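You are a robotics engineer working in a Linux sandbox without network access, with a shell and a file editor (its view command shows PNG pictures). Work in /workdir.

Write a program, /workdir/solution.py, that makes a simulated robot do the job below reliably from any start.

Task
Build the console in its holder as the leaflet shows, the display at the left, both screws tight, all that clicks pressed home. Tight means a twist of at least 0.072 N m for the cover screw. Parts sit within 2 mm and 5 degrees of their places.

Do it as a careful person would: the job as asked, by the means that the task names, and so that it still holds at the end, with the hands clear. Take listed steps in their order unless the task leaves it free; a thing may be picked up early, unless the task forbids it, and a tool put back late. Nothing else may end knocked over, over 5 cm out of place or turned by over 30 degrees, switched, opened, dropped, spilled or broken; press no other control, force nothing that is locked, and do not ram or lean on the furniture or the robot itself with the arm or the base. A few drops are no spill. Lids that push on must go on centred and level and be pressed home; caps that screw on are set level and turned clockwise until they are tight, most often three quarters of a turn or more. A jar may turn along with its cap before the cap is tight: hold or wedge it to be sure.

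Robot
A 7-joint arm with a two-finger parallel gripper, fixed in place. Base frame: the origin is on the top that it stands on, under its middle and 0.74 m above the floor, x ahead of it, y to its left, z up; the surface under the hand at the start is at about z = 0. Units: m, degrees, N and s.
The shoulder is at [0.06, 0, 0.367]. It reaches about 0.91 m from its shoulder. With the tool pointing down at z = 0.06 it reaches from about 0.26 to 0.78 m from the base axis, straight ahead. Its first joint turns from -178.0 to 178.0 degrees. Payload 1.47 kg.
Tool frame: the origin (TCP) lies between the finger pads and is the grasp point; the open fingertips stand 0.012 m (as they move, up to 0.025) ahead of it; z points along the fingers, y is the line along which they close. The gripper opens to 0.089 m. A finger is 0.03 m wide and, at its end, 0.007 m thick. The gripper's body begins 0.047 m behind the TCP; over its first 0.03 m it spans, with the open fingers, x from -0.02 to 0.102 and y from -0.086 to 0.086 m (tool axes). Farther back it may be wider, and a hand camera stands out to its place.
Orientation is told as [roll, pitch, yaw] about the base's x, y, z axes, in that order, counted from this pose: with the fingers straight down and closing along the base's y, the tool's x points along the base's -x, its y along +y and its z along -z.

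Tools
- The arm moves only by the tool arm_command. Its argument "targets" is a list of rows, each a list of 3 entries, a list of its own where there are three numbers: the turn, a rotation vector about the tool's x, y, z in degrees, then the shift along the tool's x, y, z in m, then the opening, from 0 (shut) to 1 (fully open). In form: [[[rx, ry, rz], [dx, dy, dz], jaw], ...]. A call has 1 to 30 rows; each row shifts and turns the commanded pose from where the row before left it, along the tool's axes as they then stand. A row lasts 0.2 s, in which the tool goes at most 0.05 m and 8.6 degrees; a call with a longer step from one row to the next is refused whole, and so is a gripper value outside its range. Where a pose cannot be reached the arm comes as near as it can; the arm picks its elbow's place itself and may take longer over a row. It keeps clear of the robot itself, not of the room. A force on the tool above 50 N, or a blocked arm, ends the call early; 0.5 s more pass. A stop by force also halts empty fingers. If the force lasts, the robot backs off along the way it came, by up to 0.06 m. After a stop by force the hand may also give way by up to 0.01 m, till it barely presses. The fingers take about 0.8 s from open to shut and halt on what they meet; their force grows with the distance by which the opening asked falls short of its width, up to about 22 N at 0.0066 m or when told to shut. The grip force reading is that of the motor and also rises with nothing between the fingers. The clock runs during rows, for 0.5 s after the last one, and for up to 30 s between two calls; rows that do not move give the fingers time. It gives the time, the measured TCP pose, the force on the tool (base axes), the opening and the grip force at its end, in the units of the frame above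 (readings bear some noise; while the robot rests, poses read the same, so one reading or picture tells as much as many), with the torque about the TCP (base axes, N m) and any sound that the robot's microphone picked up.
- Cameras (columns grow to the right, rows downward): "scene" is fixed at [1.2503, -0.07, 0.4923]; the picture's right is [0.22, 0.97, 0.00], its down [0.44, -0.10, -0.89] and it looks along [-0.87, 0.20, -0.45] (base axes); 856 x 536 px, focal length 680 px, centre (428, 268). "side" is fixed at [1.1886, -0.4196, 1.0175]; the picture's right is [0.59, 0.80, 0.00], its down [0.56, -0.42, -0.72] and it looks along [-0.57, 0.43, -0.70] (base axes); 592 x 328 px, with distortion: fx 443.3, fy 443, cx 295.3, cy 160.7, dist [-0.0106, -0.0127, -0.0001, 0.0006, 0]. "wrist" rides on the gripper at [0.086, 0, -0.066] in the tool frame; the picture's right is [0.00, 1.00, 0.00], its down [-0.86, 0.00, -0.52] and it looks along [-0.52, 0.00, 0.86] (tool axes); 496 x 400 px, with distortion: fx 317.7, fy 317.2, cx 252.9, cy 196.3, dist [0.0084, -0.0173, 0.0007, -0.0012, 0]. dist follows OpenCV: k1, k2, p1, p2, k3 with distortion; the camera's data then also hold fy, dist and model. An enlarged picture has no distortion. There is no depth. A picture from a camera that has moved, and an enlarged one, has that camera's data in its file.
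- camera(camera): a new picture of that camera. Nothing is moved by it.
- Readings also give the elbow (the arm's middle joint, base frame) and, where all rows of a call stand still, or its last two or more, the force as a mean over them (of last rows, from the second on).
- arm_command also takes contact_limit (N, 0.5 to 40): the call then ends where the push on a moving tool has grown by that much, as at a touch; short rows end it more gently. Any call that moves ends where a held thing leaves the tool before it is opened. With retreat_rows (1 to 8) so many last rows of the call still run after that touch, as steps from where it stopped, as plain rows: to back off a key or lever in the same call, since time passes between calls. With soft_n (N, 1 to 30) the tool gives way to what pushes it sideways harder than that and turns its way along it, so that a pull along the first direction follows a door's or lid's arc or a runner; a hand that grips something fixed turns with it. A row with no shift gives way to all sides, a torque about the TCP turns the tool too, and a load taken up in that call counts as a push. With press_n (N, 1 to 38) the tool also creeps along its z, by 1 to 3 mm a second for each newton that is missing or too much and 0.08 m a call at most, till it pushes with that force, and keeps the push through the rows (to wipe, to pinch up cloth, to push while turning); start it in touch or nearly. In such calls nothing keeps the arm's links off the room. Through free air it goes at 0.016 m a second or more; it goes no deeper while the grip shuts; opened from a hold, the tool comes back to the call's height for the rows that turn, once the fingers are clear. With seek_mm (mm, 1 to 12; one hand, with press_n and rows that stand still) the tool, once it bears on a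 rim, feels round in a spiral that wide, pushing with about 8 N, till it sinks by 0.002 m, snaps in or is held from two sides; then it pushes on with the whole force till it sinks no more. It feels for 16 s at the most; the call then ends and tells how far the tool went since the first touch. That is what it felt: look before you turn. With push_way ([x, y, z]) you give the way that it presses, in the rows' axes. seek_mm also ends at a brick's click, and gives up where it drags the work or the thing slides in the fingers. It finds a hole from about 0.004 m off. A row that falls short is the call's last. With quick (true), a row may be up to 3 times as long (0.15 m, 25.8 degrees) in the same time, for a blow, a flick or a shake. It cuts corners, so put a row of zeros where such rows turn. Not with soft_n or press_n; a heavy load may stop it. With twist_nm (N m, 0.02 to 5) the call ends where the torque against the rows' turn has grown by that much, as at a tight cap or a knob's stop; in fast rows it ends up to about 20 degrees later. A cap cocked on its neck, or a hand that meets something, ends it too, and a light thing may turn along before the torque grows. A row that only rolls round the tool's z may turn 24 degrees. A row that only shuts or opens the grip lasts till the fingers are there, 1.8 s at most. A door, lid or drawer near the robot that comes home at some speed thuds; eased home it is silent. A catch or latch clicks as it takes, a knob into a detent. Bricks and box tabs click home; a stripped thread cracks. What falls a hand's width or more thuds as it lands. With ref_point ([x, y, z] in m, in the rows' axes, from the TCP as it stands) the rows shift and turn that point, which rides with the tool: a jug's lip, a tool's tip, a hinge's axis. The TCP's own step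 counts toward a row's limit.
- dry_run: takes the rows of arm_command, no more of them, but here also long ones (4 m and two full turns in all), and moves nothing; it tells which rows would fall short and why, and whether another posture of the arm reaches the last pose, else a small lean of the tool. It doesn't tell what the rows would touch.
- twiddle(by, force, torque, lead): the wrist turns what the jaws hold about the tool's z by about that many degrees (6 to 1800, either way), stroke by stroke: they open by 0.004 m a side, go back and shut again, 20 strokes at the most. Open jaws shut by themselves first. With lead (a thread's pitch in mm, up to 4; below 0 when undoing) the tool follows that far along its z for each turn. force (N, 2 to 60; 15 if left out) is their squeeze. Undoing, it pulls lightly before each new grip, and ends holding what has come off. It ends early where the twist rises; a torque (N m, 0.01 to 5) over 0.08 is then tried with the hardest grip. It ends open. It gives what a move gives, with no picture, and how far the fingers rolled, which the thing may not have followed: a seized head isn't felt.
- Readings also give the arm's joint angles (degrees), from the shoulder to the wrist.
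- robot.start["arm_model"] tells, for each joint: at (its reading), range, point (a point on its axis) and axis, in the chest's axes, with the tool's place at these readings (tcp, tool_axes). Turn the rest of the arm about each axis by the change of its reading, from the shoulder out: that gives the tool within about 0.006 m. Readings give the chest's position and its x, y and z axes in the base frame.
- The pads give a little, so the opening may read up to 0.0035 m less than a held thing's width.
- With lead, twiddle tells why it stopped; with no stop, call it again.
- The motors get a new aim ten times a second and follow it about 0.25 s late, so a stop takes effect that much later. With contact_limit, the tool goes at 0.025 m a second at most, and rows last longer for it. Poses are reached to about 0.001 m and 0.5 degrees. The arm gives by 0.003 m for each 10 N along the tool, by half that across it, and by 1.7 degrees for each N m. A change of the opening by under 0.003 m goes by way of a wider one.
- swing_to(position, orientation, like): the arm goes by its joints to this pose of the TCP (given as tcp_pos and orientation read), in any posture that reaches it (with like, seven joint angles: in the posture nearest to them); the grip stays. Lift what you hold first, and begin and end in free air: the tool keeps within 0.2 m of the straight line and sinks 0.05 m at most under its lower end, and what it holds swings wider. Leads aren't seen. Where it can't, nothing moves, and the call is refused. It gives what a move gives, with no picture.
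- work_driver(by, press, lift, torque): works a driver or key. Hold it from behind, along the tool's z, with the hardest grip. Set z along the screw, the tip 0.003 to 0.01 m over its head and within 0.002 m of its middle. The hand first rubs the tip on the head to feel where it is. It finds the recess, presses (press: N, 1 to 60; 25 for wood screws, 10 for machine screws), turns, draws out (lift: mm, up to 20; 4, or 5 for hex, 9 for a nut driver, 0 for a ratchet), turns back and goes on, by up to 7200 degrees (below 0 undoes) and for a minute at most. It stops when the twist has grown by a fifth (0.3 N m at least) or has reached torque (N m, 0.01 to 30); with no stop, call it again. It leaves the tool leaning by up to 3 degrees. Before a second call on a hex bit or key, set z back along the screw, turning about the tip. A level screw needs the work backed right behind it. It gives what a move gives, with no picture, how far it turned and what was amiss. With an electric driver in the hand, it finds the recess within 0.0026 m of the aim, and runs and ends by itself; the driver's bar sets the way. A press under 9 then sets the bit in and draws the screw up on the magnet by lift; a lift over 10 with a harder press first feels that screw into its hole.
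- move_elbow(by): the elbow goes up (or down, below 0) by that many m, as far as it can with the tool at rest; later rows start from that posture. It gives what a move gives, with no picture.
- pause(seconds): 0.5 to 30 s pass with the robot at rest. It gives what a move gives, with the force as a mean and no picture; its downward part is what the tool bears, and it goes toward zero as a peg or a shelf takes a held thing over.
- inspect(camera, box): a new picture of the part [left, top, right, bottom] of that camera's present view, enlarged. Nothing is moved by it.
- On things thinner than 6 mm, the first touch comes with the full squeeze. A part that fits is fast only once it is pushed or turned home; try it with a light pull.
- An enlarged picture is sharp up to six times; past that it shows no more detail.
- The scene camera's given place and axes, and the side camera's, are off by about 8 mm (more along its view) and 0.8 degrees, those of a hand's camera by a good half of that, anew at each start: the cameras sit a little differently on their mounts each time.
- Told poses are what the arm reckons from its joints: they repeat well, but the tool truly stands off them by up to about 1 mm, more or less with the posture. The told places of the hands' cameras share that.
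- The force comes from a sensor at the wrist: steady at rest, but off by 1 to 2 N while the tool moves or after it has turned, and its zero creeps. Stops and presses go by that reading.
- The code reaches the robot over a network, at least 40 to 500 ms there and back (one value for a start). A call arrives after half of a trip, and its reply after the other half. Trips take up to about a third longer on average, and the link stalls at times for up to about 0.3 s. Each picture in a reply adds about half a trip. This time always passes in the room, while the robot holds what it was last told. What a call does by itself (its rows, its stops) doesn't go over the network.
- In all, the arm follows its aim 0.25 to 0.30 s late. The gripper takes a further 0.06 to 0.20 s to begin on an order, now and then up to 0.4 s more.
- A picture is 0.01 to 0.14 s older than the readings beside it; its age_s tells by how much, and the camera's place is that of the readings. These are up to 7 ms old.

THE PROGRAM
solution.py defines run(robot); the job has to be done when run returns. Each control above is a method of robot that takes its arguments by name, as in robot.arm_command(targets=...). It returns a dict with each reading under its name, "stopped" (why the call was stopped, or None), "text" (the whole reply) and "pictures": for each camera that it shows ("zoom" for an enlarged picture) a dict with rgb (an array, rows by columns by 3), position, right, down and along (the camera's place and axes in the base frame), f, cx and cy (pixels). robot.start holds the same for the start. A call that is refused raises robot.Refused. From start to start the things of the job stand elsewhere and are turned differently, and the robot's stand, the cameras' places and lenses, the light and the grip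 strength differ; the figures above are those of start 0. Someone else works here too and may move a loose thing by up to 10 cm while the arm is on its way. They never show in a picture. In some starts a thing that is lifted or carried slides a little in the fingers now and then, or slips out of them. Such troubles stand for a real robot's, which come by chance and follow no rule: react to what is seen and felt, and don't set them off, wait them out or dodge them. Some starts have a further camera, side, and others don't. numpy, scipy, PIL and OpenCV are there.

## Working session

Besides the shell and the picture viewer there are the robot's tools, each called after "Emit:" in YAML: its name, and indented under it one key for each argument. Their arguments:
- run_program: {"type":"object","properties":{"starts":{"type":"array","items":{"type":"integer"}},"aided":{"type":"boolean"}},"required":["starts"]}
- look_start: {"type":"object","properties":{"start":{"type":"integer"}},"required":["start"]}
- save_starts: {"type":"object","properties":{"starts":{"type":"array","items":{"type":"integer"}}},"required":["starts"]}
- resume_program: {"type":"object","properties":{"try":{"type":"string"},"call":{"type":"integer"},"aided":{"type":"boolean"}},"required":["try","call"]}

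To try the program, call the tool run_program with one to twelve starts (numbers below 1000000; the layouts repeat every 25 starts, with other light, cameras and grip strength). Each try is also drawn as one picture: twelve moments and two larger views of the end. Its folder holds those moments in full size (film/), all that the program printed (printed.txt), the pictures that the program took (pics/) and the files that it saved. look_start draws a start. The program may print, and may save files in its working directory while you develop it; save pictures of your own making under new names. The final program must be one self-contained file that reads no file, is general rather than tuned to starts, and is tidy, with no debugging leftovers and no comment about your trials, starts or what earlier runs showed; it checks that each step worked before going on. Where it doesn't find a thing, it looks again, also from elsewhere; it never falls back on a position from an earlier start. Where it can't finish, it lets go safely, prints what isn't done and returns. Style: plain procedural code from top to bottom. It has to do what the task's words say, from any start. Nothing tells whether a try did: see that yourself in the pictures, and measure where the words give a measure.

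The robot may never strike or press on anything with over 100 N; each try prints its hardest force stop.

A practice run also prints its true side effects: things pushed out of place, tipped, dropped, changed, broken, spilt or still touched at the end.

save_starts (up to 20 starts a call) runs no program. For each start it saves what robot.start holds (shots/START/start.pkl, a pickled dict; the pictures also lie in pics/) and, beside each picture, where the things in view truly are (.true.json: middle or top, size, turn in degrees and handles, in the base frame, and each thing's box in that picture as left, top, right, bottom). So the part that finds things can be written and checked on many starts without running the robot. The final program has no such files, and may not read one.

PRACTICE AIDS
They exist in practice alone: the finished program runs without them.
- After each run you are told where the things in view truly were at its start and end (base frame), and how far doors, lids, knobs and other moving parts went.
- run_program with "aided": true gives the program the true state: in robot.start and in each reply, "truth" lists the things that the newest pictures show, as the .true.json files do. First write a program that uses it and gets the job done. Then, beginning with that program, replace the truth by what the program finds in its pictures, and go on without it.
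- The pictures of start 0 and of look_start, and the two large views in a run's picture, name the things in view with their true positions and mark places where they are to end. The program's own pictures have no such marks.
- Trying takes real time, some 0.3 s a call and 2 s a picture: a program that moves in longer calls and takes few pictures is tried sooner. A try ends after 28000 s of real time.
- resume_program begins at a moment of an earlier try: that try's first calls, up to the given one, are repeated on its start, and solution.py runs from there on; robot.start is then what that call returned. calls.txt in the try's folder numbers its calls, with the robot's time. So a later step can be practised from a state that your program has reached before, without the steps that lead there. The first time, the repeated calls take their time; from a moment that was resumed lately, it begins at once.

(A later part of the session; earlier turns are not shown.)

```bash
cd /workdir && wc -l src/*.py && cat src/a_head.py src/e_arm.py
```

```text
   64 src/a_head.py
   57 src/b_shape.py
  156 src/c_parts.py
  207 src/d_fit.py
  221 src/e_arm.py
  161 src/f_route.py
  287 src/g_find.py
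  235 src/h_grip.py
  150 src/i_build.py
  185 src/j_screw.py
   43 src/k_run.py
 1766 total
"""Builds the console in its holder, step by step as the leaflet shows.

Lengths are in millimetres and angles in degrees. A pose is a 4 x 4 matrix. A part's own
frame has its origin in the middle of its foot, with x along the console, toward its right.
"""
from itertools import islice

import cv2
import numpy as np
from scipy.spatial.transform import Rotation


# ---------------------------------------------------------------- poses

def shift(x=0.0, y=0.0, z=0.0):
    pose = np.eye(4)
    pose[:3, 3] = x, y, z
    return pose


def turn(x=0.0, y=0.0, z=0.0):
    pose = np.eye(4)
    pose[:3, :3] = cv2.Rodrigues(np.radians([float(x), float(y), float(z)]))[0]
    return pose


def upright(x, y, z=0.0, yaw=0.0):
    return shift(x, y, z) @ turn(z=yaw)


def inverse(pose):
    back = np.eye(4)
    back[:3, :3] = pose[:3, :3].T
    back[:3, 3] = -pose[:3, :3].T @ pose[:3, 3]
    return back


def apply(pose, points):
    return np.asarray(points, float) @ pose[:3, :3].T + pose[:3, 3]


def from_six(six):
    return shift(*six[:3]) @ turn(*six[3:])


def to_six(pose):
    return np.r_[pose[:3, 3], Rotation.from_matrix(pose[:3, :3]).as_rotvec(degrees=True)]


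def yaw_of(pose):
    return np.degrees(np.arctan2(pose[1, 0], pose[0, 0]))


def tilt_of(pose):
    return np.degrees(np.arccos(np.clip(pose[2, 2], -1, 1)))


def wrap(angle, period=360.0):
    return (angle + period / 2) % period - period / 2


def length(vector):
    return np.linalg.norm(vector, axis=-1)

# ---------------------------------------------------------------- the arm and its camera
# "rig" is a dict with all that the program knows: the robot, its commanded pose ("aim"), its
# measured pose ("tool"), the camera's mount, and where the things lie.

DOWN = turn(y=180)
WIDE_OPEN = 88.9
SHOULDER = np.array([60.0, 0.0, 367.0])
JOINT_STIFFNESS = 1000 * np.array([1500, 1500, 1000, 1000, 1000, 800, 800])
JOINT_ROOM = np.array([25, 8, 25, 5, 25, 10, 25])
WRIST_GIVE = 0.3


def note(rig, reply):
    tool = shift(*1000 * np.array(reply["tcp_pos"]))
    tool[:3, :3] = Rotation.from_euler("xyz", reply["orientation"], degrees=True).as_matrix()
    rig.update(reply=reply, tool=tool @ DOWN, width=1000 * reply["width"])
    return reply


def between(start, goals, step=45.0, angle=8.0):
    """The poses, a row apart, on straight lines through the goals."""
    poses = []
    for goal in goals:
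        way = to_six(inverse(start) @ goal)
        count = int(max(length(way[:3]) / step, length(way[3:]) / angle)) + 1
        poses += [start @ from_six(way * (index + 1) / count) for index in range(count)]
        start = goal
    return poses


def rows_through(start, poses, opening):
    ways = [to_six(inverse(first) @ second) for first, second in zip([start] + poses, poses)]
    return [[way[3:].tolist(), (way[:3] / 1000).tolist(), float(np.clip(opening / WIDE_OPEN, 0, 1))] for way in ways]


def move(rig, goals, step=45.0, settle=2, **options):
    """Moves through the goals; gives the reason if the robot stopped on the way."""
    poses = between(rig["aim"], goals, step) + [goals[-1]] * settle
    for first in range(0, len(poses), 30):
        batch = poses[first:first + 30]
        reply = note(rig, rig["robot"].arm_command(targets=rows_through(rig["aim"], batch, rig["opening"]), **options))
        rig["aim"] = rig["tool"] if reply["stopped"] else batch[-1]
        if reply["stopped"]:
            return reply["stopped"]
    return None


def set_fingers(rig, opening):
    rig["opening"] = opening
    move(rig, [rig["aim"]], settle=1)


def swing(rig, goal, like=None):
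    """Goes to a pose by the joints, which also ties the commanded pose to it anew."""
    orientation = Rotation.from_matrix((goal @ DOWN)[:3, :3]).as_euler("xyz", degrees=True)
    like = rig["reply"]["joint angles"] if like is None else like
    reply = note(rig, rig["robot"].swing_to(position=(goal[:3, 3] / 1000).tolist(), orientation=orientation.tolist(),
                                            like=[float(angle) for angle in like]))
    rig["aim"] = rig["tool"] if reply["stopped"] else goal
    return reply["stopped"]


def arm_at(rig, angles):
    """A point on each joint's axis, the axes, and the tool's pose, at these joint angles."""
    model, link, points, axes = rig["model"], shift(z=SHOULDER[2]), [], []
    for point, axis, angle in zip(1000 * np.array(model["point"]), np.array(model["axis"]), angles - np.array(model["at"])):
        points.append(apply(link, point))
        axes.append(link[:3, :3] @ axis)
        step = turn(*axis * angle)
        step[:3, 3] = point - step[:3, :3] @ point
        link = link @ step
    tool = shift(*1000 * np.array(model["tcp"]))
    tool[:3, :3] = np.transpose(model["tool_axes"])
    return np.array(points), np.array(axes), link @ tool


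def posture(rig, goal, seed):
    """Joint angles near the seed that put the tool at the goal with the elbow up, or None."""
    angles, (low, high) = np.array(seed, float), np.transpose(rig["model"]["range"])
    for index in range(22):
        points, axes, tool = arm_at(rig, angles)
        error = np.r_[(goal - tool)[:3, 3] / 300, cv2.Rodrigues(goal[:3, :3] @ tool[:3, :3].T)[0][:, 0]]
        rates = np.c_[np.cross(axes, tool[:3, 3] - points) / 300, axes].T
        wish = (np.clip(angles, low + JOINT_ROOM, high - JOINT_ROOM) - angles - angles * [0, 0, 0.6, 0, 0.1, 0, 0]) * (index < 16)
        change = wish + rates.T @ np.linalg.solve(rates @ rates.T + 1e-4 * np.eye(6), np.degrees(error) - rates @ wish)
        angles += change * min(1, 30 / np.abs(change).max(initial=1e-9))
    return angles if length(error) < 0.003 and np.all((angles > low + 4) & (angles < high - 4)) else None


def postures(rig, goal):
    """The different postures that put the tool at the goal, the easiest first."""
    wrist = apply(goal, (0, 0, -247)) - SHOULDER
    bearing, found = np.degrees(np.arctan2(wrist[1], wrist[0])), []
    for forearm, bend in ((0, 30), (70, 40), (-70, 40), (0, -30), (140, -60), (-140, -60)):
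        seed = np.array([bearing, length(wrist[:2]) / 10 - 10, 0, 190 - length(wrist[:2]) / 7, forearm, bend, 0])
        seed[6] = yaw_of(inverse(arm_at(rig, seed)[2]) @ goal)
        angles = posture(rig, goal, seed)
        if angles is not None and strain(angles) < 2.2 + tilt_of(goal @ DOWN) / 14 and all(np.abs(angles - other).max() > 20 for other in found):
            found.append(angles)
        if found and strain(found[-1]) < 0.8:
            break
    return sorted(found, key=strain)


def strain(angles):
    return (angles[2] / 60) ** 2 + (angles[4] / 120) ** 2 + (min(0, angles[5]) / 40) ** 2 + (angles[6] / 150) ** 4


def give(rig):
    """How far the arm yields to each newton that pushes the tool upward: a shift and a turn, in base axes."""
    points, axes, tool = arm_at(rig, rig["reply"]["joint angles"])
    levers = np.cross(axes, tool[:3, 3] - points)
    return levers[:, 2] / JOINT_STIFFNESS @ np.c_[levers, np.degrees(axes)] + [0, 0, WRIST_GIVE, 0, 0, 0]


def bearing_down(rig, pose, load):
    """The pose to ask for so that the yielding arm stands at this one while it pushes down with the load."""
    lead = -give(rig) * (load - np.array([2, 2, 0, 2, 2, 2]))
    return shift(*pose[:3, 3]) @ from_six(lead) @ shift(*-pose[:3, 3]) @ pose


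def force(rig):
    return np.array(rig["reply"].get("mean force") or rig["reply"]["force"])


def heard(rig, sound):
    return any(line.startswith("heard") and sound in line for line in rig["reply"]["text"].splitlines())


def touch(rig, goal, limit=3.0, step=3.0):
    """Goes on to the goal slowly, and stops where the tool meets something."""
    way = (goal - rig["aim"])[:3, 3] / length((goal - rig["aim"])[:3, 3])
    move(rig, [goal], step=step, settle=0, contact_limit=limit)
    rig["aim"] = shift(*way * (way @ (rig["aim"] - goal)[:3, 3])) @ goal


def push(rig, goal, wanted):
    """Goes down toward the goal till the tool meets something, and pushes on till it bears the wanted force.

    The arm yields outward as well as upward, so each step leans against that. The load is taken off
    again at the end. Gives the height that was reached, and whether something snapped in.
    """
    tare, spot, snapped, asked = force(rig), goal.copy(), False, 0.0
    for _ in range(24):
        if asked == 0:
            touch(rig, shift(z=goal[2, 3] - spot[2, 3]) @ spot)
        load, spot[2, 3] = force(rig) - tare, rig["tool"][2, 3]
        snapped = snapped or heard(rig, "snap")
        if load[2] > wanted - 1 or spot[2, 3] < goal[2, 3] + 0.6 or length(spot[:2, 3] - goal[:2, 3]) > 2.5:
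            break
        spot[:2, 3] += 0.25 * load[:2]
        asked = min(asked, load[2] + 2) + min(4, wanted - load[2])
        if move(rig, [bearing_down(rig, spot, asked)], settle=1):
            break
        snapped = snapped or heard(rig, "snap")
        asked *= force(rig)[2] - tare[2] > 0.8
    spot[2, 3] = rig["tool"][2, 3]
    move(rig, [spot], step=4.0, settle=1)
    return spot[2, 3], snapped


def corners(size, pose, margin=0.0):
    long, wide, high = np.array(size) / [2, 2, 1] + margin
    return apply(pose, [(x, y, z) for x in (-long, long) for y in (-wide, wide) for z in (-margin, high)])


def look(rig, points=None):
    """A view from the hand camera, enlarged round the points if some are given."""
    camera = dict(rig["wrist"], pose=rig["tool"] @ rig["mount"])
    if points is None:
        picture = rig["robot"].camera(camera="wrist")["pictures"]["wrist"]
    else:
        limit = np.array(camera["rgb"].shape[1::-1])
        uv = np.clip(pixels(camera, points), 0, limit)
        half = limit * np.clip(((uv.max(0) - uv.min(0)) / limit).max(), 1 / 5, 1) / 2
        middle = np.clip((uv.max(0) + uv.min(0)) / 2, half, limit - half)
        box = [int(round(value)) for value in (*(middle - half), *(middle + half))]
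        picture = rig["robot"].inspect(camera="wrist", box=box)["pictures"]["zoom"]
    return dict(make_view(picture), pose=camera["pose"], tool=rig["tool"],
                hiders=[(finger_solids(rig["width"]), rig["tool"]), (STAND[:1], np.eye(4))])


def calibrate_mount(rig):
    """Finds how the hand camera sits on the hand, from the outline of the open fingers."""
    shape, tool = open_fingers_shape(), rig["tool"]
    views = [dict(look(rig, corners((44, 22, 28), tool @ shift(0, y, -10))), hiders=[]) for y in (-51, 51)]
    camera, best = views[0]["pose"], (tool, 0.0)
    for view in views:
        for depth in range(-27, 28, 3):
            pose = search(shape, [shift(*camera[:3, 2] * depth) @ tool], view, (16, 16, 0), camera)[0]
            for reach in (1.5, 0.8):
                pose, share = refine(shape, pose, views, (9, 9, 9, 0.7, 0.7, 0.7), camera, reach, expected=tool)
            best = max(best, (pose, share), key=lambda fit: fit[1])
    if best[1] > 0.75:
        rig["mount"] = inverse(best[0]) @ camera
        rig["finger sights"] = [(view, shape, best[0]) for view in views]


def polish_mount(rig, sights, holder):
    """Fits the camera's mount and the holder's pose together, to sights of the holder and of the fingers.

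    A sight is a view, a shape, and the pose at which that view alone shows the shape. Gives the holder's pose.
    """
    marks = []
    for view, shape, pose in sights:
        points, ways = outline(shape, pose, view)
        normals, gaps, weights, _ = edge_gaps(view, pose, points, ways, 0.2)
        marks.append((view, shape is HOLDER, points, pixels(view, apply(pose, points)) + gaps[:, None] * normals, normals, weights))
    for _ in range(4):
        matrix, pull = np.diag([1.0] * 9 + [1e8, 1e8, 1.0]), np.zeros(12)
        for view, of_holder, points, uv, normals, weights in marks:
            view, pose = dict(view, pose=view["tool"] @ rig["mount"]), holder if of_holder else view["tool"]
            rates = np.c_[-gap_rates(view, pose, points, normals, view["pose"]),
                          gap_rates(view, pose, points, normals, holder) * of_holder]
            matrix += rates.T @ (rates * weights[:, None])
            pull += rates.T @ (np.sum((uv - pixels(view, apply(pose, points))) * normals, 1) * weights)
        change = np.linalg.solve(matrix, pull)
        rig["mount"], holder = rig["mount"] @ from_six(change[:6]), holder @ from_six(change[6:])
    return holder
```

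```bash
cd /workdir && cat src/f_route.py src/g_find.py
```

```text
# ---------------------------------------------------------------- getting about

TABLE = [("solid", np.array([[0.0, 0.0, 1.0]]), np.zeros(1))]
CRUISING_HEIGHT = 70.0


def box_points(low, high, gap):
    """Points all over the faces of a box."""
    axes = [np.linspace(a, b, int(abs(b - a) / gap) + 2) for a, b in zip(low, high)]
    points = np.stack(np.meshgrid(*axes), -1).reshape(-1, 3)
    return points[np.any((points == low) | (points == high), 1)]


HAND_BODY = np.concatenate([box_points(*box) for box in (
    ((-22, -55, -90), (36, 55, -45), 12), ((76, -15, -106), (115, 15, -64), 10), ((-57, -20, -125), (-30, 20, -82), 11),
    ((-40, -53, -180), (75, 53, -110), 27), ((-45, -45, -300), (45, 45, -210), 31))])


def hand_points(opening):
    tip, half = tip_reach(opening), opening / 2
    finger = np.concatenate([box_points((-13, half, tip - 1), (13, half + 7, tip), 5),
                             box_points((-16, half, tip - 40), (16, half + 7, tip - 3), 8),
                             box_points((-9, half + 12, tip - 30), (9, half + 13, tip - 10), 10),
                             box_points((-16, half + 13, -50), (20, half + 46, tip - 48), 13)])
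    return np.concatenate([finger, finger * [1, -1, 1], HAND_BODY])


def part_points(name):
    long, wide, high = PARTS[name]["size"]
    return box_points((-long / 2, -wide / 2, 0), (long / 2, wide / 2, high), 12)


def moving_points(rig):
    """Points on the hand and on the part that it holds, in the tool's frame."""
    hand = hand_points(rig["width"])
    return np.r_[hand, apply(rig["held"], part_points(rig["holding"]))] if rig["holding"] else hand


def bulk(name):
    long, wide, high = PARTS[name]["size"]
    if name == "cover":
        return [item for item in PARTS[name]["shape"] if item[0] == "solid"]
    return solid_round(0, 0, 0, high, long / 2) if long == wide else solid_box(0, 0, 0, high, long, wide)


def obstacles(rig, *skipped):
    parts = [(bulk(name), pose) for name, pose in rig["poses"].items() if name not in skipped]
    return [(TABLE, np.eye(4)), (STAND, np.eye(4))] + list(rig["fixtures"].values()) + parts


def gaps_to(things, points, poses):
    """The least gap to each of the things, as the points are taken to each of the poses."""
    points, least = np.concatenate([apply(pose, points) for pose in poses]).astype(np.float32).T, []
    for shape, pose in things:
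        solids = [(normals.astype(np.float32), limits.astype(np.float32)) for _, normals, limits in placed(shape, pose)]
        least.append(min((normals @ points - limits[:, None]).max(0).min() for normals, limits in solids))
    return np.array(least)


def in_reach(pose, slack=0.0):
    """Whether the arm can put its wrist where this pose needs it, neither folded up nor stretched out."""
    shoulder = apply(inverse(pose), SHOULDER)
    return 150 + slack < np.hypot(length(shoulder[:2]) - 76, shoulder[2] + 247) < 642 - slack


def arm_is_clear(rig, angles):
    joints = arm_at(rig, angles)[0]
    links = np.concatenate([np.linspace(joints[a], joints[b], 8) for a, b in ((2, 3), (3, 4), (4, 6))])
    return gaps_to([(TABLE + POLE, np.eye(4)), *rig["fixtures"].values()], links, [np.eye(4)]).min() > 60


def clear_postures(rig, goal):
    return [angles for angles in postures(rig, goal) if arm_is_clear(rig, angles)] if in_reach(goal) else []


def way_up(pose, points, things, height=CRUISING_HEIGHT):
    """Poses from this one up to the cruising height, if need be drawing away from what overhangs it."""
    rise = shift(z=max(0.0, height - apply(pose, points)[:, 2].min()))
    outward = pose[:2, 3] - SHOULDER[:2]
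    outward = outward / length(outward) * (1 if length(outward) < 450 else -1)
    margins = np.minimum(5.0, gaps_to(things, points, [pose]) - 1)
    for distance in (0, 40, 80, 130, 180):
        away = shift(*distance * outward)
        for first in (40, 8) if distance else (0,):
            lift = shift(z=min(first, rise[2, 3]))
            way = [pose] + [lift @ pose, lift @ away @ pose] * (first > 0) + [rise @ away @ pose]
            if in_reach(way[-1]) and gaps_to(things, points, way[-1:]).min() > 14:
                if np.all(gaps_to(things, points, between(pose, way[1:], 12.0)) > margins):
                    return way
    return None


def swing_is_clear(rig, first, last, points, things):
    steps = np.linspace(first, last, int(np.abs((last - first) / [2, 2, 3, 3, 5, 5, 8]).max()) + 2)
    return gaps_to(things, points, [arm_at(rig, angles)[2] for angles in steps[1:]]).min() > 12


def swings_to(rig, last, points, things):
    """Postures by way of which the arm gets to the last one clear of all things, or None."""
    first = np.array(rig["reply"]["joint angles"], float)
    if swing_is_clear(rig, first, last, points, things):
        return [last]
    for lift, inward in ((50, 0), (60, 0.5), (120, 0), (120, 1), (220, 1), (300, 1)):
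        tops = []
        for angles in (first, last):
            pose = arm_at(rig, angles)[2]
            arm = pose[:2, 3] - SHOULDER[:2]
            tops.append(posture(rig, shift(*inward * arm * (430 / length(arm) - 1), lift) @ pose, angles))
        tops = [angles for angles in tops if angles is not None]
        ahead = [np.r_[0, angles[1:]] for angles in tops]
        for stops in ([first, *tops, last], [first, *tops[:1], *ahead, *tops[1:], last])[:1 + (lift > 200)]:
            if all(swing_is_clear(rig, a, b, points, things) for a, b in zip(stops, stops[1:])):
                return stops[1:]
    return None


def rise(rig, height=CRUISING_HEIGHT):
    """Takes the hand up till it and what it holds are that high."""
    way = way_up(rig["aim"], moving_points(rig), obstacles(rig, rig["holding"]), height)
    way = way or [rig["aim"], shift(z=20) @ rig["aim"] @ shift(z=-50)]
    if length((way[-1] - way[0])[:3, 3]) > 8:
        move(rig, way[1:], step=30.0, settle=0)


def cross_to(rig, goal, stops):
    """Swings the arm through these postures, the last of which is the goal's; tells whether it got there."""
    for angles in stops:
        first = np.array(rig["reply"]["joint angles"])
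        stages = np.linspace(first, angles, int(np.abs(angles - first)[:6].max() / 70) + 2)
        for start, end in zip(stages, stages[1:]):
            pose = goal if np.allclose(end, stops[-1]) else arm_at(rig, end)[2]
            try:
                stopped = swing(rig, pose, end)
            except rig["robot"].Refused:
                stopped = move(rig, [arm_at(rig, part)[2] for part in np.linspace(start, end, 13)[1:-1]] + [pose], settle=1)
            if stopped or np.abs(end - rig["reply"]["joint angles"]).max() > 30:
                return False
    return True


def travel(rig, goal, onward=None):
    """Takes the hand and what it holds to a pose: up, across by the joints, and down. Tells whether it got there.

    The arm arrives in a posture from which it can go on to the onward pose.
    """
    points, things = moving_points(rig), obstacles(rig, rig["holding"])
    finals = clear_postures(rig, goal if onward is None else onward)
    finals.sort(key=lambda angles: strain(angles) + length(angles - rig["reply"]["joint angles"]) / (60 if rig["holding"] else 400))
    for height in (CRUISING_HEIGHT, 150.0, 230.0):
        way = way_up(goal, points, things, height)
        for final in finals if way else ():
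            rise(rig, height)
            above = posture(rig, way[-1], final)
            stops = None if above is None else swings_to(rig, above, points, things)
            if stops and cross_to(rig, way[-1], stops):
                return not move(rig, way[-2::-1], step=30.0, settle=1) and length((rig["tool"] - goal)[:3, 3]) < 4
            if rig["holding"] and not still_held(rig):
                return False
    return False


# ---------------------------------------------------------------- finding the things

TABLE_TINT = np.array([0.88, 1.0, 0.87], np.float32)
FITS = 0.55
DOUBLES = {"safety tag": "red button", "red button": "safety tag"}

# Where the camera looks from: bearing from the holder's, distance from the shoulder, height, and the hand's lean.
OVERVIEWS = [(0, 530, 580, 33), (33, 530, 580, 24), (-33, 530, 580, 24)]
FURTHER_VIEWS = [(-30, 430, 340, 5), (25, 430, 340, 5), (60, 440, 480, 15), (25, 680, 480, 42), (-20, 680, 480, 42),
                 (-60, 440, 480, 15), (0, 560, 400, 12)]


def bearing_of(pose):
    return np.degrees(np.arctan2(pose[1, 3] - SHOULDER[1], pose[0, 3] - SHOULDER[0]))


def roll_of(tool):
    """How far the hand is rolled from having its camera on the side away from the robot."""
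    return abs(wrap(yaw_of(tool) - bearing_of(tool)))


def vantage(bearing, distance, height, lean):
    """The tool's pose that puts the camera there; with a lean of 31 degrees it looks straight down."""
    return upright(*SHOULDER[:2], height, bearing) @ upright(distance, 0, 0, 180) @ DOWN @ turn(y=lean) @ shift(-86, 0, 66)


def panorama(rig):
    """The hand camera's whole view, pieced together from nine enlarged pictures."""
    whole = look(rig)
    size, zoom = np.array(whole["rgb"].shape[1::-1]), 2.75
    rough = cv2.resize(whole["light"], None, fx=zoom, fy=zoom, interpolation=cv2.INTER_LINEAR)
    view = dict(whole, f=whole["f"] * zoom, centre=(whole["centre"] + 0.5) * zoom - 0.5)
    total, weights = 1e-4 * rough, np.full_like(rough, 1e-4)
    for corner in [(u, v) for u in (0, 0.32, 0.64) for v in (0, 0.32, 0.64)]:
        flat = (np.add(corner, [[0], [0.36]]) * size - whole["centre"]) / whole["f"]
        tile = look(rig, apply(whole["pose"], 100 * np.c_[flat, [1, 1]]))
        scale = view["f"] / tile["f"]
        onto = np.c_[np.diag(scale), view["centre"] - scale * tile["centre"]]
        rows, columns = (np.clip(np.minimum(np.arange(n), np.arange(n)[::-1]) - 2, 0, 40) for n in tile["rgb"].shape[:2])
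        weight = cv2.warpAffine(np.outer(rows, columns).astype(np.float32), onto, rough.shape[1::-1])[..., None]
        light = cv2.warpAffine(tile["light"], onto, rough.shape[1::-1], flags=cv2.INTER_CUBIC)
        gain = cv2.blur(rough * weight + 1, (151, 151)) / cv2.blur(light * weight + 1, (151, 151))
        total, weights = total + weight * light * gain, weights + weight
    light = np.clip(total / weights, 0, 255)
    return dict(view, light=light, rgb=light.astype(np.uint8))


def blue_frame(view):
    """The pose of the blue patch that has the size of the holder's rim, or None."""
    red, green, blue = cv2.split(view["light"])
    mask = ((blue > 1.4 * red + 10) & (blue > 1.2 * green)).astype(np.uint8)
    count, labels = cv2.connectedComponents(cv2.dilate(mask, np.ones((3, 3))))
    pose, least = None, 50.0
    for label in range(1, count):
        points = on_level(view, np.argwhere((labels == label) & (mask > 0))[:, ::-1], HOLDER_FLOOR + 3)
        middle, sides, angle = cv2.minAreaRect(points[:, :2].astype(np.float32))
        misfit = abs(max(sides) - 285) + abs(min(sides) - 68)
        if misfit < least and length(middle) < 900:
            pose, least = upright(*middle, HOLDER_FLOOR, angle + 90 * (sides[1] > sides[0])), misfit
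    return pose


def find_leaflet(holder, views):
    """The leaflet's pose and how well it fits. It stands beside the holder, facing it."""
    fits = []
    for view in views:
        for side in (holder, holder @ turn(z=180)):
            poses = [side @ upright(0, 270, -HOLDER_FLOOR, yaw) for yaw in np.arange(-7.5, 8, 1.5)]
            pose = search(LEAFLET, poses, view, (260, 70, 0), side, grain=4.0)[0]
            pose = search(LEAFLET, [pose @ turn(z=yaw) for yaw in np.arange(-1, 1.1, 0.5)], view, (8, 8, 0), grain=1.0)[0]
            fits.append(refine(LEAFLET, pose, views, (5, 5, 1, 0.5, 0.1, 2), reach=3))
    return max(fits, key=lambda fit: fit[1])


def colour_maps(rig, view):
    """How much each pixel looks like each kind of thing, with the light judged by the table's colour."""
    around = apply(rig["holder"], [(x, y, -HOLDER_FLOOR) for x in range(-400, 401, 8) for y in range(-160, 221, 8)])
    around = around[inside(view, pixels(view, around)) & ~hidden(around, view["pose"][:3, 3], view["hiders"])]
    smooth = cv2.GaussianBlur(view["light"], (0, 0), 1.2) + 3
    if len(around) > 600:
        colours = sample(smooth, pixels(view, around))
        greenness = colours[:, 1] / colours.sum(1)
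        rig["table colour"] = np.median(colours[greenness > np.percentile(greenness, 35)], 0)
    red, green, blue = cv2.split(smooth * (TABLE_TINT / rig["table colour"]))
    greenness = 2 * green / (red + blue) - 1
    tone = np.log(smooth + 20)
    tone -= cv2.GaussianBlur(tone, (0, 0), 3)
    edges = np.sqrt(sum(cv2.Sobel(tone, -1, u, 1 - u, scale=0.125) ** 2 for u in (0, 1)).sum(2))
    edges = cv2.GaussianBlur(edges, (0, 0), 1)
    plain = (greenness > 0.08) & (greenness < 0.25) & (np.abs(red - blue) < 0.15 * green) & (green > 0.3)
    edges /= np.percentile(edges, 30)
    maps = {"red": (red > 1.6 * green) & (red > 1.6 * blue), "yellow": (green > 1.5 * blue) & (red > 1.5 * blue),
            "green": (green > 1.35 * red) & (green > 1.15 * blue), "blue": (blue > 1.4 * red) & (blue > 1.15 * green),
            "grey": (greenness < 0.075) & (np.abs(red - blue) < 0.25 * green), "dark": (greenness < 0.11) & (green < 0.6),
            "handle": (greenness < 0.075) & (red > 0.95 * blue), "table": plain & (edges < 2.5),
            "busy": np.clip(edges / 5 - 0.5, 0, 1), "hazy": np.clip((0.15 - greenness) / 0.1, -0.5, 1) + 0.5 * (edges > 2.5)}
    return {colour: likeness.astype(np.float32) for colour, likeness in maps.items()}


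def fill_outline(mask, view, points, value):
    cv2.fillConvexPoly(mask, cv2.convexHull(np.round(pixels(view, points)).astype(np.int32)), value)


def open_table(rig, view):
    """A mask of where the view shows the table's top, less the fixtures. Widens what is known of the table's outline."""
    rows, columns = view["rgb"].shape[:2]
    grid = np.stack(np.meshgrid(np.arange(2, columns, 4), np.arange(2, rows, 4)), -1)
    points = on_level(view, grid, 0.5).reshape(-1, 3)
    fixtures = [(STAND, np.eye(4)), *rig["fixtures"].values()]
    shown = ~hidden(points, view["pose"][:3, 3], view["hiders"] + fixtures) & (length(points[:, :2] - SHOULDER[:2]) < 950)
    shown = shown.reshape(grid.shape[:2]).astype(np.uint8)
    bare = cv2.blur(sample(view["colours"]["table"], grid) * shown, (9, 9)) > 0.9
    count, labels, stats, _ = cv2.connectedComponentsWithStats(bare.astype(np.uint8))
    bare = cv2.dilate((bare & (stats[labels, cv2.CC_STAT_AREA] > 400)).astype(np.uint8), np.ones((9, 9)))
    known = np.r_[rig["table"], points[bare.ravel() > 0, :2]]
    rig["table"] = cv2.convexHull(known.astype(np.float32))[:, 0]
    return cv2.resize(cv2.erode(shown, np.ones((3, 3))), (columns, rows), interpolation=cv2.INTER_NEAREST)


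def likely_places(view, likeness, size):
    """Poses at which a patch of this size stands out from its surroundings, each with its score."""
    cell = max(1.0, size[1] / 13)
    rows, columns = likeness.shape
    span = np.clip(on_level(view, [(0, 0), (columns, 0), (0, rows), (columns, rows)], 0)[:, :2], -900, 1000)
    grid = np.stack(np.meshgrid(*[np.arange(low, high, cell) for low, high in zip(span.min(0), span.max(0))]), -1)
    uv = pixels(view, np.dstack([grid, np.full(grid.shape[:2], 0.6 * size[2])]))
    plan = sample(cv2.GaussianBlur(likeness, (0, 0), cell / 2), uv) * inside(view, uv)
    steps = np.arange(-int((size[0] / 2 + 20) / cell), int((size[0] / 2 + 20) / cell) + 1) * cell
    yaws, scores = np.arange(0, 180, 180 if size[0] == size[1] else 5 if size[0] > 150 else 10), []
    for yaw in np.radians(yaws):
        local = (steps + 1j * steps[:, None]) * np.exp(-1j * yaw)
        beyond = np.maximum(np.abs(local.real) - size[0] / 2, np.abs(local.imag) - size[1] / 2)
        patch, ring = beyond < -0.06 * size[1], (beyond > 5) & (beyond < 12)
        scores.append(cv2.filter2D(plan, -1, (patch / patch.sum() - ring / ring.sum()).astype(np.float32)))
    score, best, places = np.max(scores, 0), np.argmax(scores, 0), []
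    while len(places) < 5 and score.max() > 0.15:
        peak = np.unravel_index(score.argmax(), score.shape)
        places.append((score[peak], upright(*grid[peak], 0, yaws[best[peak]])))
        taken = cv2.boxPoints(((float(peak[1]), float(peak[0])), (1.2 * np.array(size[:2]) + 16) / cell, float(yaws[best[peak]])))
        cv2.fillConvexPoly(score, np.round(taken).astype(np.int32), 0)
    return places


def shown_share(view, name, pose):
    """The share of a part's top that the view takes in."""
    long, wide, high = PARTS[name]["size"]
    top = apply(pose, [(x, y, high) for x in np.linspace(-long / 2, long / 2, 9) for y in (-wide / 2, 0, wide / 2)])
    return np.mean(inside(view, pixels(view, top)) & ~hidden(top, view["pose"][:3, 3], view["hiders"]))


def match(name, guess, view, span, swivel, either_way=False):
    """Fits a part that stands level near a guess; gives its pose and the share of its outline that is met."""
    shape, size, period = (PARTS[name][key] for key in ("shape", "size", "period"))
    fits, grain = [], max(0.5, size[0] / 200)
    step = np.degrees(2.6 * grain / size[0])
    yaws = np.arange(-int(swivel / step), int(swivel / step) + 1) * step if period else [0]
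    for flip in (0, 180) if either_way and period == 360 else (0,):
        pose = search(shape, [guess @ turn(z=flip + yaw) for yaw in yaws], view, (*span, 0), guess, grain=grain)[0]
        fits.append(refine(shape, pose, [view], (3, 3, 0.01, 0.01, 0.01, 3 if period else 0.01), reach=2.4 * grain))
    return max(fits, key=lambda fit: fit[1])


def unaccounted(rig, view):
    """A mask of where the view shows the table and none of the known things."""
    mask = np.zeros_like(view["open"])
    rim = np.concatenate([np.linspace(a, b, 20) for a, b in zip(rig["table"], np.roll(rig["table"], 1, 0))])
    fill_outline(mask, view, np.c_[rim, 0 * rim[:, 0]], 1)
    for name, pose in rig["poses"].items():
        fill_outline(mask, view, corners(PARTS[name]["size"], pose, 2.5), 0)
    return mask * view["open"]


def credit(rig, view, name, pose, share):
    """How far a fit can be believed: less if it is cut off or was looked for there in vain, not if its double fits better."""
    if name in DOUBLES and share > FITS and match(DOUBLES[name], pose, view, (6, 6), 90)[1] > share:
        return 0.0
    misses = sum(other == PARTS[name]["size"] and length((pose - place)[:2, 3]) < 8 for other, place in rig["misses"])
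    return share * min(1, shown_share(view, name, pose) / (0.7 if name == "driver" else 0.9)) * 0.85 ** misses


def sightings(rig, views, name):
    """Fits of a part at the places where the views show something like it."""
    size, places, fits = PARTS[name]["size"], [], []
    for view in views:
        likeness = view["colours"][PARTS[name]["colour"]] * unaccounted(rig, view)
        places += [(*place, view) for place in likely_places(view, likeness, (100, 30, 28) if name == "driver" else size)]
    for _, guess, view in sorted(places, key=lambda place: -place[0])[:5 if size[0] > 100 else 8]:
        if name == "driver":
            fits += [(view, *match(name, guess @ turn(z=flip) @ shift(53), view, (22, 16), 12)) for flip in (0, 180)]
        else:
            swivel = 90 if size[0] < 30 else 3 + 800 / size[0]
            fits.append((view, *match(name, guess, view, 5 + np.array(size[:2]) / 7, swivel, either_way=True)))
    for x in (-17, 17) if name.endswith("screw") and "screw block" in rig["poses"] else ():
        hole = rig["poses"]["screw block"] @ shift(x, 0, 8)
        for view in views if all(length((pose - hole)[:2, 3]) > 6 for pose in rig["poses"].values()) else ():
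            if sample(view["colours"]["blue"], pixels(view, apply(hole, circle(0, 0, 17, 3)[0][1]))).mean() < 0.35:
                fits.append((view, *match(name, hole, view, (2.5, 2.5), 0)))
    return [(pose, credit(rig, view, name, pose, share)) for view, pose, share in fits]


def spot_parts(rig, views):
    """Enters the parts that these views show and whose places are not known."""
    for view in views:
        view["colours"] = colour_maps(rig, view)
        view["open"] = open_table(rig, view)
    for name in PARTS:
        if name not in rig["poses"]:
            pose, share = max(sightings(rig, views, name), key=lambda fit: fit[1], default=(None, 0.0))
            if share > FITS:
                rig["poses"][name] = pose


def view_from(rig, bearing, distance, height, lean):
    """A list with the panorama from that vantage; empty if the arm cannot get there."""
    if not travel(rig, vantage(bearing, distance, height, lean)):
        return []
    if rig["opening"] < WIDE_OPEN:
        set_fingers(rig, WIDE_OPEN)
    if not rig["finger sights"]:
        calibrate_mount(rig)
    return [panorama(rig)]


def holder_bearing(rig):
    glimpses = [blue_frame(make_view(picture)) for picture in rig["robot"].start["pictures"].values()]
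    for bearing in [bearing_of(pose) for pose in glimpses if pose is not None] + [0, 35, -35]:
        if abs(bearing) < 90 and travel(rig, vantage(bearing, *OVERVIEWS[0][1:])):
            pose = blue_frame(look(rig))
            if pose is not None:
                return bearing_of(pose)
    raise RuntimeError("the holder was not found")


def measure_holder(rig, sights):
    """Looks closely at both ends of the holder, which also settles how the camera sits on the hand."""
    ends = set()
    for x, roll, back in ((-130, 0, 0), (130, 0, 50), (130, 70, 0), (-130, 70, 40)):
        end = rig["holder"] @ shift(x)
        if travel(rig, min((end @ upright(0, 0, 78, yaw) @ DOWN @ shift(-back) for yaw in (roll, roll + 180)), key=roll_of)):
            view = look(rig, corners((30, 63, 6), end, 5))
            pose = search(HOLDER, [rig["holder"]], view, (5, 5, 4), end, grain=0.4)[0]
            pose, share = refine(HOLDER, pose, [view], (2, 2, 2, 0.5, 0.5, 0.5), end)
            if share > 0.6:
                sights.append((view, HOLDER, pose))
                ends.add(x)
    if len(ends) < 2:
        raise RuntimeError("the holder could not be measured")
    rig["holder"] = polish_mount(rig, sights + 3 * rig["finger sights"], rig["holder"])


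def survey(rig):
    """Finds the holder, the leaflet that tells its left from its right, and the parts."""
    move(rig, [shift(z=70) @ rig["aim"]], settle=0)
    bearing = holder_bearing(rig)
    views = [view for aside, *rest in OVERVIEWS for view in view_from(rig, bearing + aside, *rest)]
    views = [dict(view, pose=view["tool"] @ rig["mount"]) for view in views]
    fits = [(*refine(HOLDER, pose, [view], (5, 5, 0.5, 0.01, 0.01, 2), reach=2.5), view)
            for view, pose in zip(views, map(blue_frame, views)) if pose is not None]
    if not fits or not rig["finger sights"]:
        raise RuntimeError("the hand camera gave no clear picture of the holder and the fingers")
    holder, _, overview = max(fits, key=lambda fit: fit[1])
    leaflet, share = find_leaflet(holder, views)
    if share < 0.45:
        raise RuntimeError("the leaflet was not found")
    rig["holder"] = holder if holder[:3, 0] @ leaflet[:3, 0] > 0 else holder @ turn(z=180)
    rig["fixtures"] = {"holder": (HOLDER_BULK, holder), "leaflet": (LEAFLET_BULK, leaflet), "wall": (WALL, leaflet)}
    measure_holder(rig, [(overview, HOLDER, rig["holder"])])
    spot_parts(rig, [dict(view, pose=view["tool"] @ rig["mount"]) for view in views])
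    for aside, *rest in FURTHER_VIEWS:
        if len(rig["poses"]) < len(PARTS):
            spot_parts(rig, view_from(rig, bearing + aside, *rest))


def locate(rig, name):
    """Looks for a part whose place is not known: first where it was last seen, then all over the table."""
    vantages = [(bearing_of(rig["holder"]) + aside, *rest) for aside, *rest in OVERVIEWS + FURTHER_VIEWS]
    if name in rig["last seen"]:
        distance = length(rig["last seen"][name][:2, 3] - SHOULDER[:2])
        eye = np.clip(distance + 60, 440, 680)
        vantages.insert(0, (bearing_of(rig["last seen"][name]), eye, 400, 31 + np.degrees(np.arctan2(distance - eye, 480))))
    for place in vantages:
        if name not in rig["poses"]:
            spot_parts(rig, view_from(rig, *place))
    if name not in rig["poses"]:
        raise RuntimeError(f"the {name} was not found")
```

```bash
cd /workdir && cat src/h_grip.py
```

```text
# ---------------------------------------------------------------- taking things and setting them down

LEANS = (0, 15, -15, 24, -24, 32, -32, 40, 48, 56)
FINGER_ROOM = 9.0
STAND_OFF = 45.0


def room_for(rig, tool, points, things):
    """The gap that the hand keeps at this pose and on its last stretch there; below 0 if it does not fit."""
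    if not in_reach(tool, 5) or not in_reach(tool @ shift(z=-STAND_OFF), 2):
        return -1.0
    near = [thing for thing in things[2:] if length(thing[1][:2, 3] - tool[:2, 3]) < 400 or thing[0] is WALL]
    for poses in ([tool], [tool @ shift(z=-back) for back in (0, 12, 28, STAND_OFF)]):
        gaps = gaps_to(things[:2] + near, points, poses)
        room = min(gaps[1] - 8, gaps[2:].min() - 1.5) if gaps[0] > 0.4 else -1.0
        if room < 0:
            break
    return room


def attainable(rig, tool, points, things):
    return bool(clear_postures(rig, tool)) and way_up(tool @ shift(z=-STAND_OFF), points, things) is not None


def awkwardness(tool, room):
    return (roll_of(tool) / 140) ** 3 + tilt_of(tool @ DOWN) / 30 + 3 / (min(room, 10) + 1) + (not in_reach(tool, 15))


def workable(rig, name, options):
    """Of these (part's pose, grip, width, handicap), those that the hand can take, the easiest first."""
    things, rated = obstacles(rig, name), []
    hands = {width: hand_points(width + FINGER_ROOM) for width in {option[2] for option in options}}
    for pose, grip, width, handicap in options:
        room = room_for(rig, pose @ grip, hands[width], things)
        if room > 0:
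            rated.append((handicap + awkwardness(pose @ grip, room), pose, grip, width))
    for _, pose, grip, width in sorted(rated, key=lambda entry: entry[0]):
        if attainable(rig, pose @ grip, hands[width], things):
            yield pose, grip, width


def ways_to_take(name, pose, grips):
    """These grips on a part, from each side from which it is the same."""
    return [(pose @ turn(z=spin), *grip) for grip in grips for spin in range(0, 360, PARTS[name]["period"] or 15)]


def moving_grips(name, pose):
    """All grips that serve to move a part, upright or leaning."""
    options, own = [], [(bulk(name), np.eye(4))]
    for rank, (place, hand_turn, width, height) in enumerate(PARTS[name]["grips"]):
        for yaw in range(0, 360, 15) if hand_turn is None else (hand_turn, hand_turn + 180):
            grips = [grip_pose(place, yaw, width, height, lean) for lean in LEANS]
            options += [(pose, grip, width, 0.4 * rank) for grip in grips if gaps_to(own, HAND_BODY, [grip])[0] > 2]
    return options


def grip_pose(place, yaw, width, height, lean=0.0):
    """The tool's pose in a part's frame. A leaning hand takes the part with the low corners of its fingers."""
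    inset = min(12.0, (1.2 + width / 12) / max(np.tan(np.radians(abs(lean))), 1e-6))
    side = 1 if lean >= 0 else -1
    corner = upright(place, 0, height + 3, yaw) @ DOWN @ shift(-side * inset)
    return corner @ turn(y=lean) @ shift(side * 12, 0, 3 - tip_reach(width))


def free_spots(rig, name, near):
    """Places on the table with nothing close by, within easy reach; the handiest first."""
    things, spots = obstacles(rig, name)[1:], []
    for bearing in range(-90, 97, 6):
        for distance in range(290, 651, 45):
            spot = upright(*SHOULDER[:2], 0, bearing) @ shift(distance)
            if cv2.pointPolygonTest(rig["table"], tuple(spot[:2, 3]), True) > 45:
                room = gaps_to(things, [(0, 0, 3)], [spot]).min()
                cost = 0.3 * length((spot - near)[:2, 3]) + abs(distance - 470) - 3 * min(room, 90)
                spots += [(cost, spot)] * int(room > 36)
    return [spot for _, spot in sorted(spots, key=lambda entry: entry[0])]


def resting_places(rig, name, grips):
    """Poses on the table in which a part lies free and can be taken with one of the wanted grips."""
    pose, things, size = rig["poses"][name], obstacles(rig, name)[1:], PARTS[name]["size"]
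    for spot in free_spots(rig, name, pose)[:30]:
        for yaw in (0, 30, -30, 60, -60, 90, -90, 135, -135, 180):
            goal = spot @ turn(z=yaw_of(pose) - bearing_of(pose) + yaw)
            on_table = all(cv2.pointPolygonTest(rig["table"], tuple(point[:2]), True) > 25 for point in corners(size, goal))
            if on_table and gaps_to(things, part_points(name), [goal]).min() > 18:
                if next(workable(rig, name, ways_to_take(name, goal, grips)), None):
                    yield goal


def plan_move(rig, name, goals):
    """A grip on the part where it lies, and the first of the goals at which that grip can set it down."""
    grips = list(islice(workable(rig, name, moving_grips(name, rig["poses"][name])), 10))
    for goal in goals if grips else ():
        for pose, grip, width in grips:
            if next(workable(rig, name, [(goal, grip, width, 0)]), None):
                return (pose, grip, width), goal
    raise RuntimeError(f"the hand has no room to move the {name}")


def forget(rig, name):
    rig["last seen"][name] = rig["poses"].pop(name)


def close_view(rig, name, pose, margin):
    view = look(rig, corners(PARTS[name]["size"], pose, margin))
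    view["hiders"] += shapes_near(rig, name, pose)
    return view


def asides(rig, tool):
    """Poses near this one from which the camera sees the same spot from another side."""
    points, things, seeds = hand_points(rig["width"]), obstacles(rig), postures(rig, tool)[:1]
    poses = [tool @ shift(x, 0, -25) for x in (-60, 50)]
    return [pose for pose in poses if in_reach(pose, 8) and any(posture(rig, pose, seed) is not None for seed in seeds)
            and gaps_to(things, points, between(tool, [pose], 20)).min() > 8]


def shapes_near(rig, name, pose):
    """What may hide some of a part that has this pose."""
    return [(PARTS[other]["shape"], place) for other, place in rig["poses"].items()
            if other != name and length((place - pose)[:2, 3]) < (PARTS[name]["size"][0] + PARTS[other]["size"][0]) / 2 + 20]


def approach(rig, name, pose, grip):
    """Brings the hand before a part and measures it from two sides. Gives its pose, or None if it is not as expected."""
    shape, size, period = (PARTS[name][key] for key in ("shape", "size", "period"))
    before = pose @ grip @ shift(z=-STAND_OFF)
    if not any(travel(rig, tool, pose @ grip) for tool in asides(rig, before) + [before]):
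        return None
    views = [close_view(rig, name, pose, 14)]
    found, share = match(name, pose, views[0], (12, 12), 90 if name == "safety tag" else 6, either_way=True)
    if share > FITS - 0.1 and length(corners(size, found) - corners(size, pose)).max() < 7:
        move(rig, [before, found @ grip @ shift(z=-30)])
        views.append(close_view(rig, name, found, 4))
        found, share = refine(shape, found, views, (3, 3, 1, 0.01, 0.01, 3 if period else 0.01), reach=1.2)
        if share > FITS + 0.05:
            return found
    rig["poses"][name] = found if share > FITS + 0.05 else pose
    if share <= FITS + 0.05:
        rig["misses"].append((size, pose))
        forget(rig, name)
    return None


def take(rig, name, pose, grip, width):
    """Picks a part up; tells whether the hand holds it."""
    rise(rig)
    set_fingers(rig, width + FINGER_ROOM)
    found = approach(rig, name, pose, grip)
    if found is None:
        return False
    rig["poses"][name] = shift(z=pose[2, 3] - found[2, 3]) @ found
    goal = shift(z=np.clip(found[2, 3] - pose[2, 3], -0.5, 1)) @ rig["poses"][name] @ grip
    touch(rig, goal)
    if length((rig["tool"] - goal)[:3, 3]) < 3:
        set_fingers(rig, 0)
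        if -3 < rig["width"] - width < 2.5:
            swivel = 1 if PARTS[name]["period"] else 0.01
            view = close_view(rig, name, found, 3)
            found = refine(PARTS[name]["shape"], found, [view], (1, 1, 0.01, 0.1, 0.1, swivel))[0]
            rig.update(holding=name, held=inverse(rig["tool"]) @ found, grip_width=rig["width"])
            return True
        set_fingers(rig, width + FINGER_ROOM)
    move(rig, [goal @ shift(z=-STAND_OFF)], step=15.0)
    forget(rig, name)
    return False


def still_held(rig):
    """Whether the fingers still have the part; if not, it has to be looked for."""
    if rig["holding"] and rig["width"] < rig["grip_width"] - 3:
        rig["poses"][rig["holding"]] = rig["tool"]
        forget(rig, rig["holding"])
        rig["holding"] = None
    return rig["holding"] is not None


def check_grip(rig, view):
    """Measures how the part now sits between the fingers, in case it has slid."""
    shape, tool = PARTS[rig["holding"]]["shape"], rig["tool"]
    pads = tool @ shift(z=tip_reach(rig["width"]) - 5)
    pose, share = refine(shape, tool @ rig["held"], [view], (0.2, 0.5, 0.2, 0.3, 0.4, 0.5), pads)
    if share < 0.8:
        tilts = np.arange(-16, 17) * min(1.5, 100 / PARTS[rig["holding"]]["size"][0])
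        slid = search(shape, [pads @ turn(y=tilt) @ inverse(pads) @ pose for tilt in tilts], view, (9, 0, 7), pads)[0]
        slid, better = refine(shape, slid, [view], (2, 0.5, 2, 0.3, 3, 0.5), pads)
        pose = slid if better > max(FITS, share + 0.12) else pose
    rig["held"] = inverse(tool) @ pose


def release(rig, pose, room=FINGER_ROOM):
    """Opens the fingers and draws them back from the part, which now has this pose."""
    rig["poses"][rig["holding"]] = pose
    rig["holding"], away = None, rig["aim"] @ shift(z=-STAND_OFF)
    set_fingers(rig, rig["width"] + room)
    if move(rig, [away], step=15.0, settle=1):
        swing(rig, away)


def lower(rig, goal):
    """Lowers what the hand holds in small steps till the table bears it."""
    move(rig, [shift(z=3) @ goal], step=5.0)
    tare = force(rig)[2]
    for height in np.arange(1.8, -3, -0.6):
        move(rig, [shift(z=height) @ goal], settle=1)
        if force(rig)[2] > tare + 0.6:
            break


def relocate(rig, name, goals):
    """Moves a part to one of these poses on the table; tells whether it got there."""
    option, goal = plan_move(rig, name, goals)
    if not take(rig, name, *option):
        return False
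    return set_down(rig, goal)


def carry(rig, goal):
    """Takes the held part to a pose; tells whether it is still held."""
    for _ in range(3):
        arrived = travel(rig, goal @ inverse(rig["held"]))
        if not still_held(rig) or arrived:
            return still_held(rig)
    raise RuntimeError(f"the arm found no way to carry the {rig['holding']}")


def set_down(rig, goal):
    if not carry(rig, shift(z=18) @ goal):
        return False
    check_grip(rig, close_view(rig, rig["holding"], rig["tool"] @ rig["held"], 8))
    lower(rig, goal @ inverse(rig["held"]))
    release(rig, goal)
    return True
```

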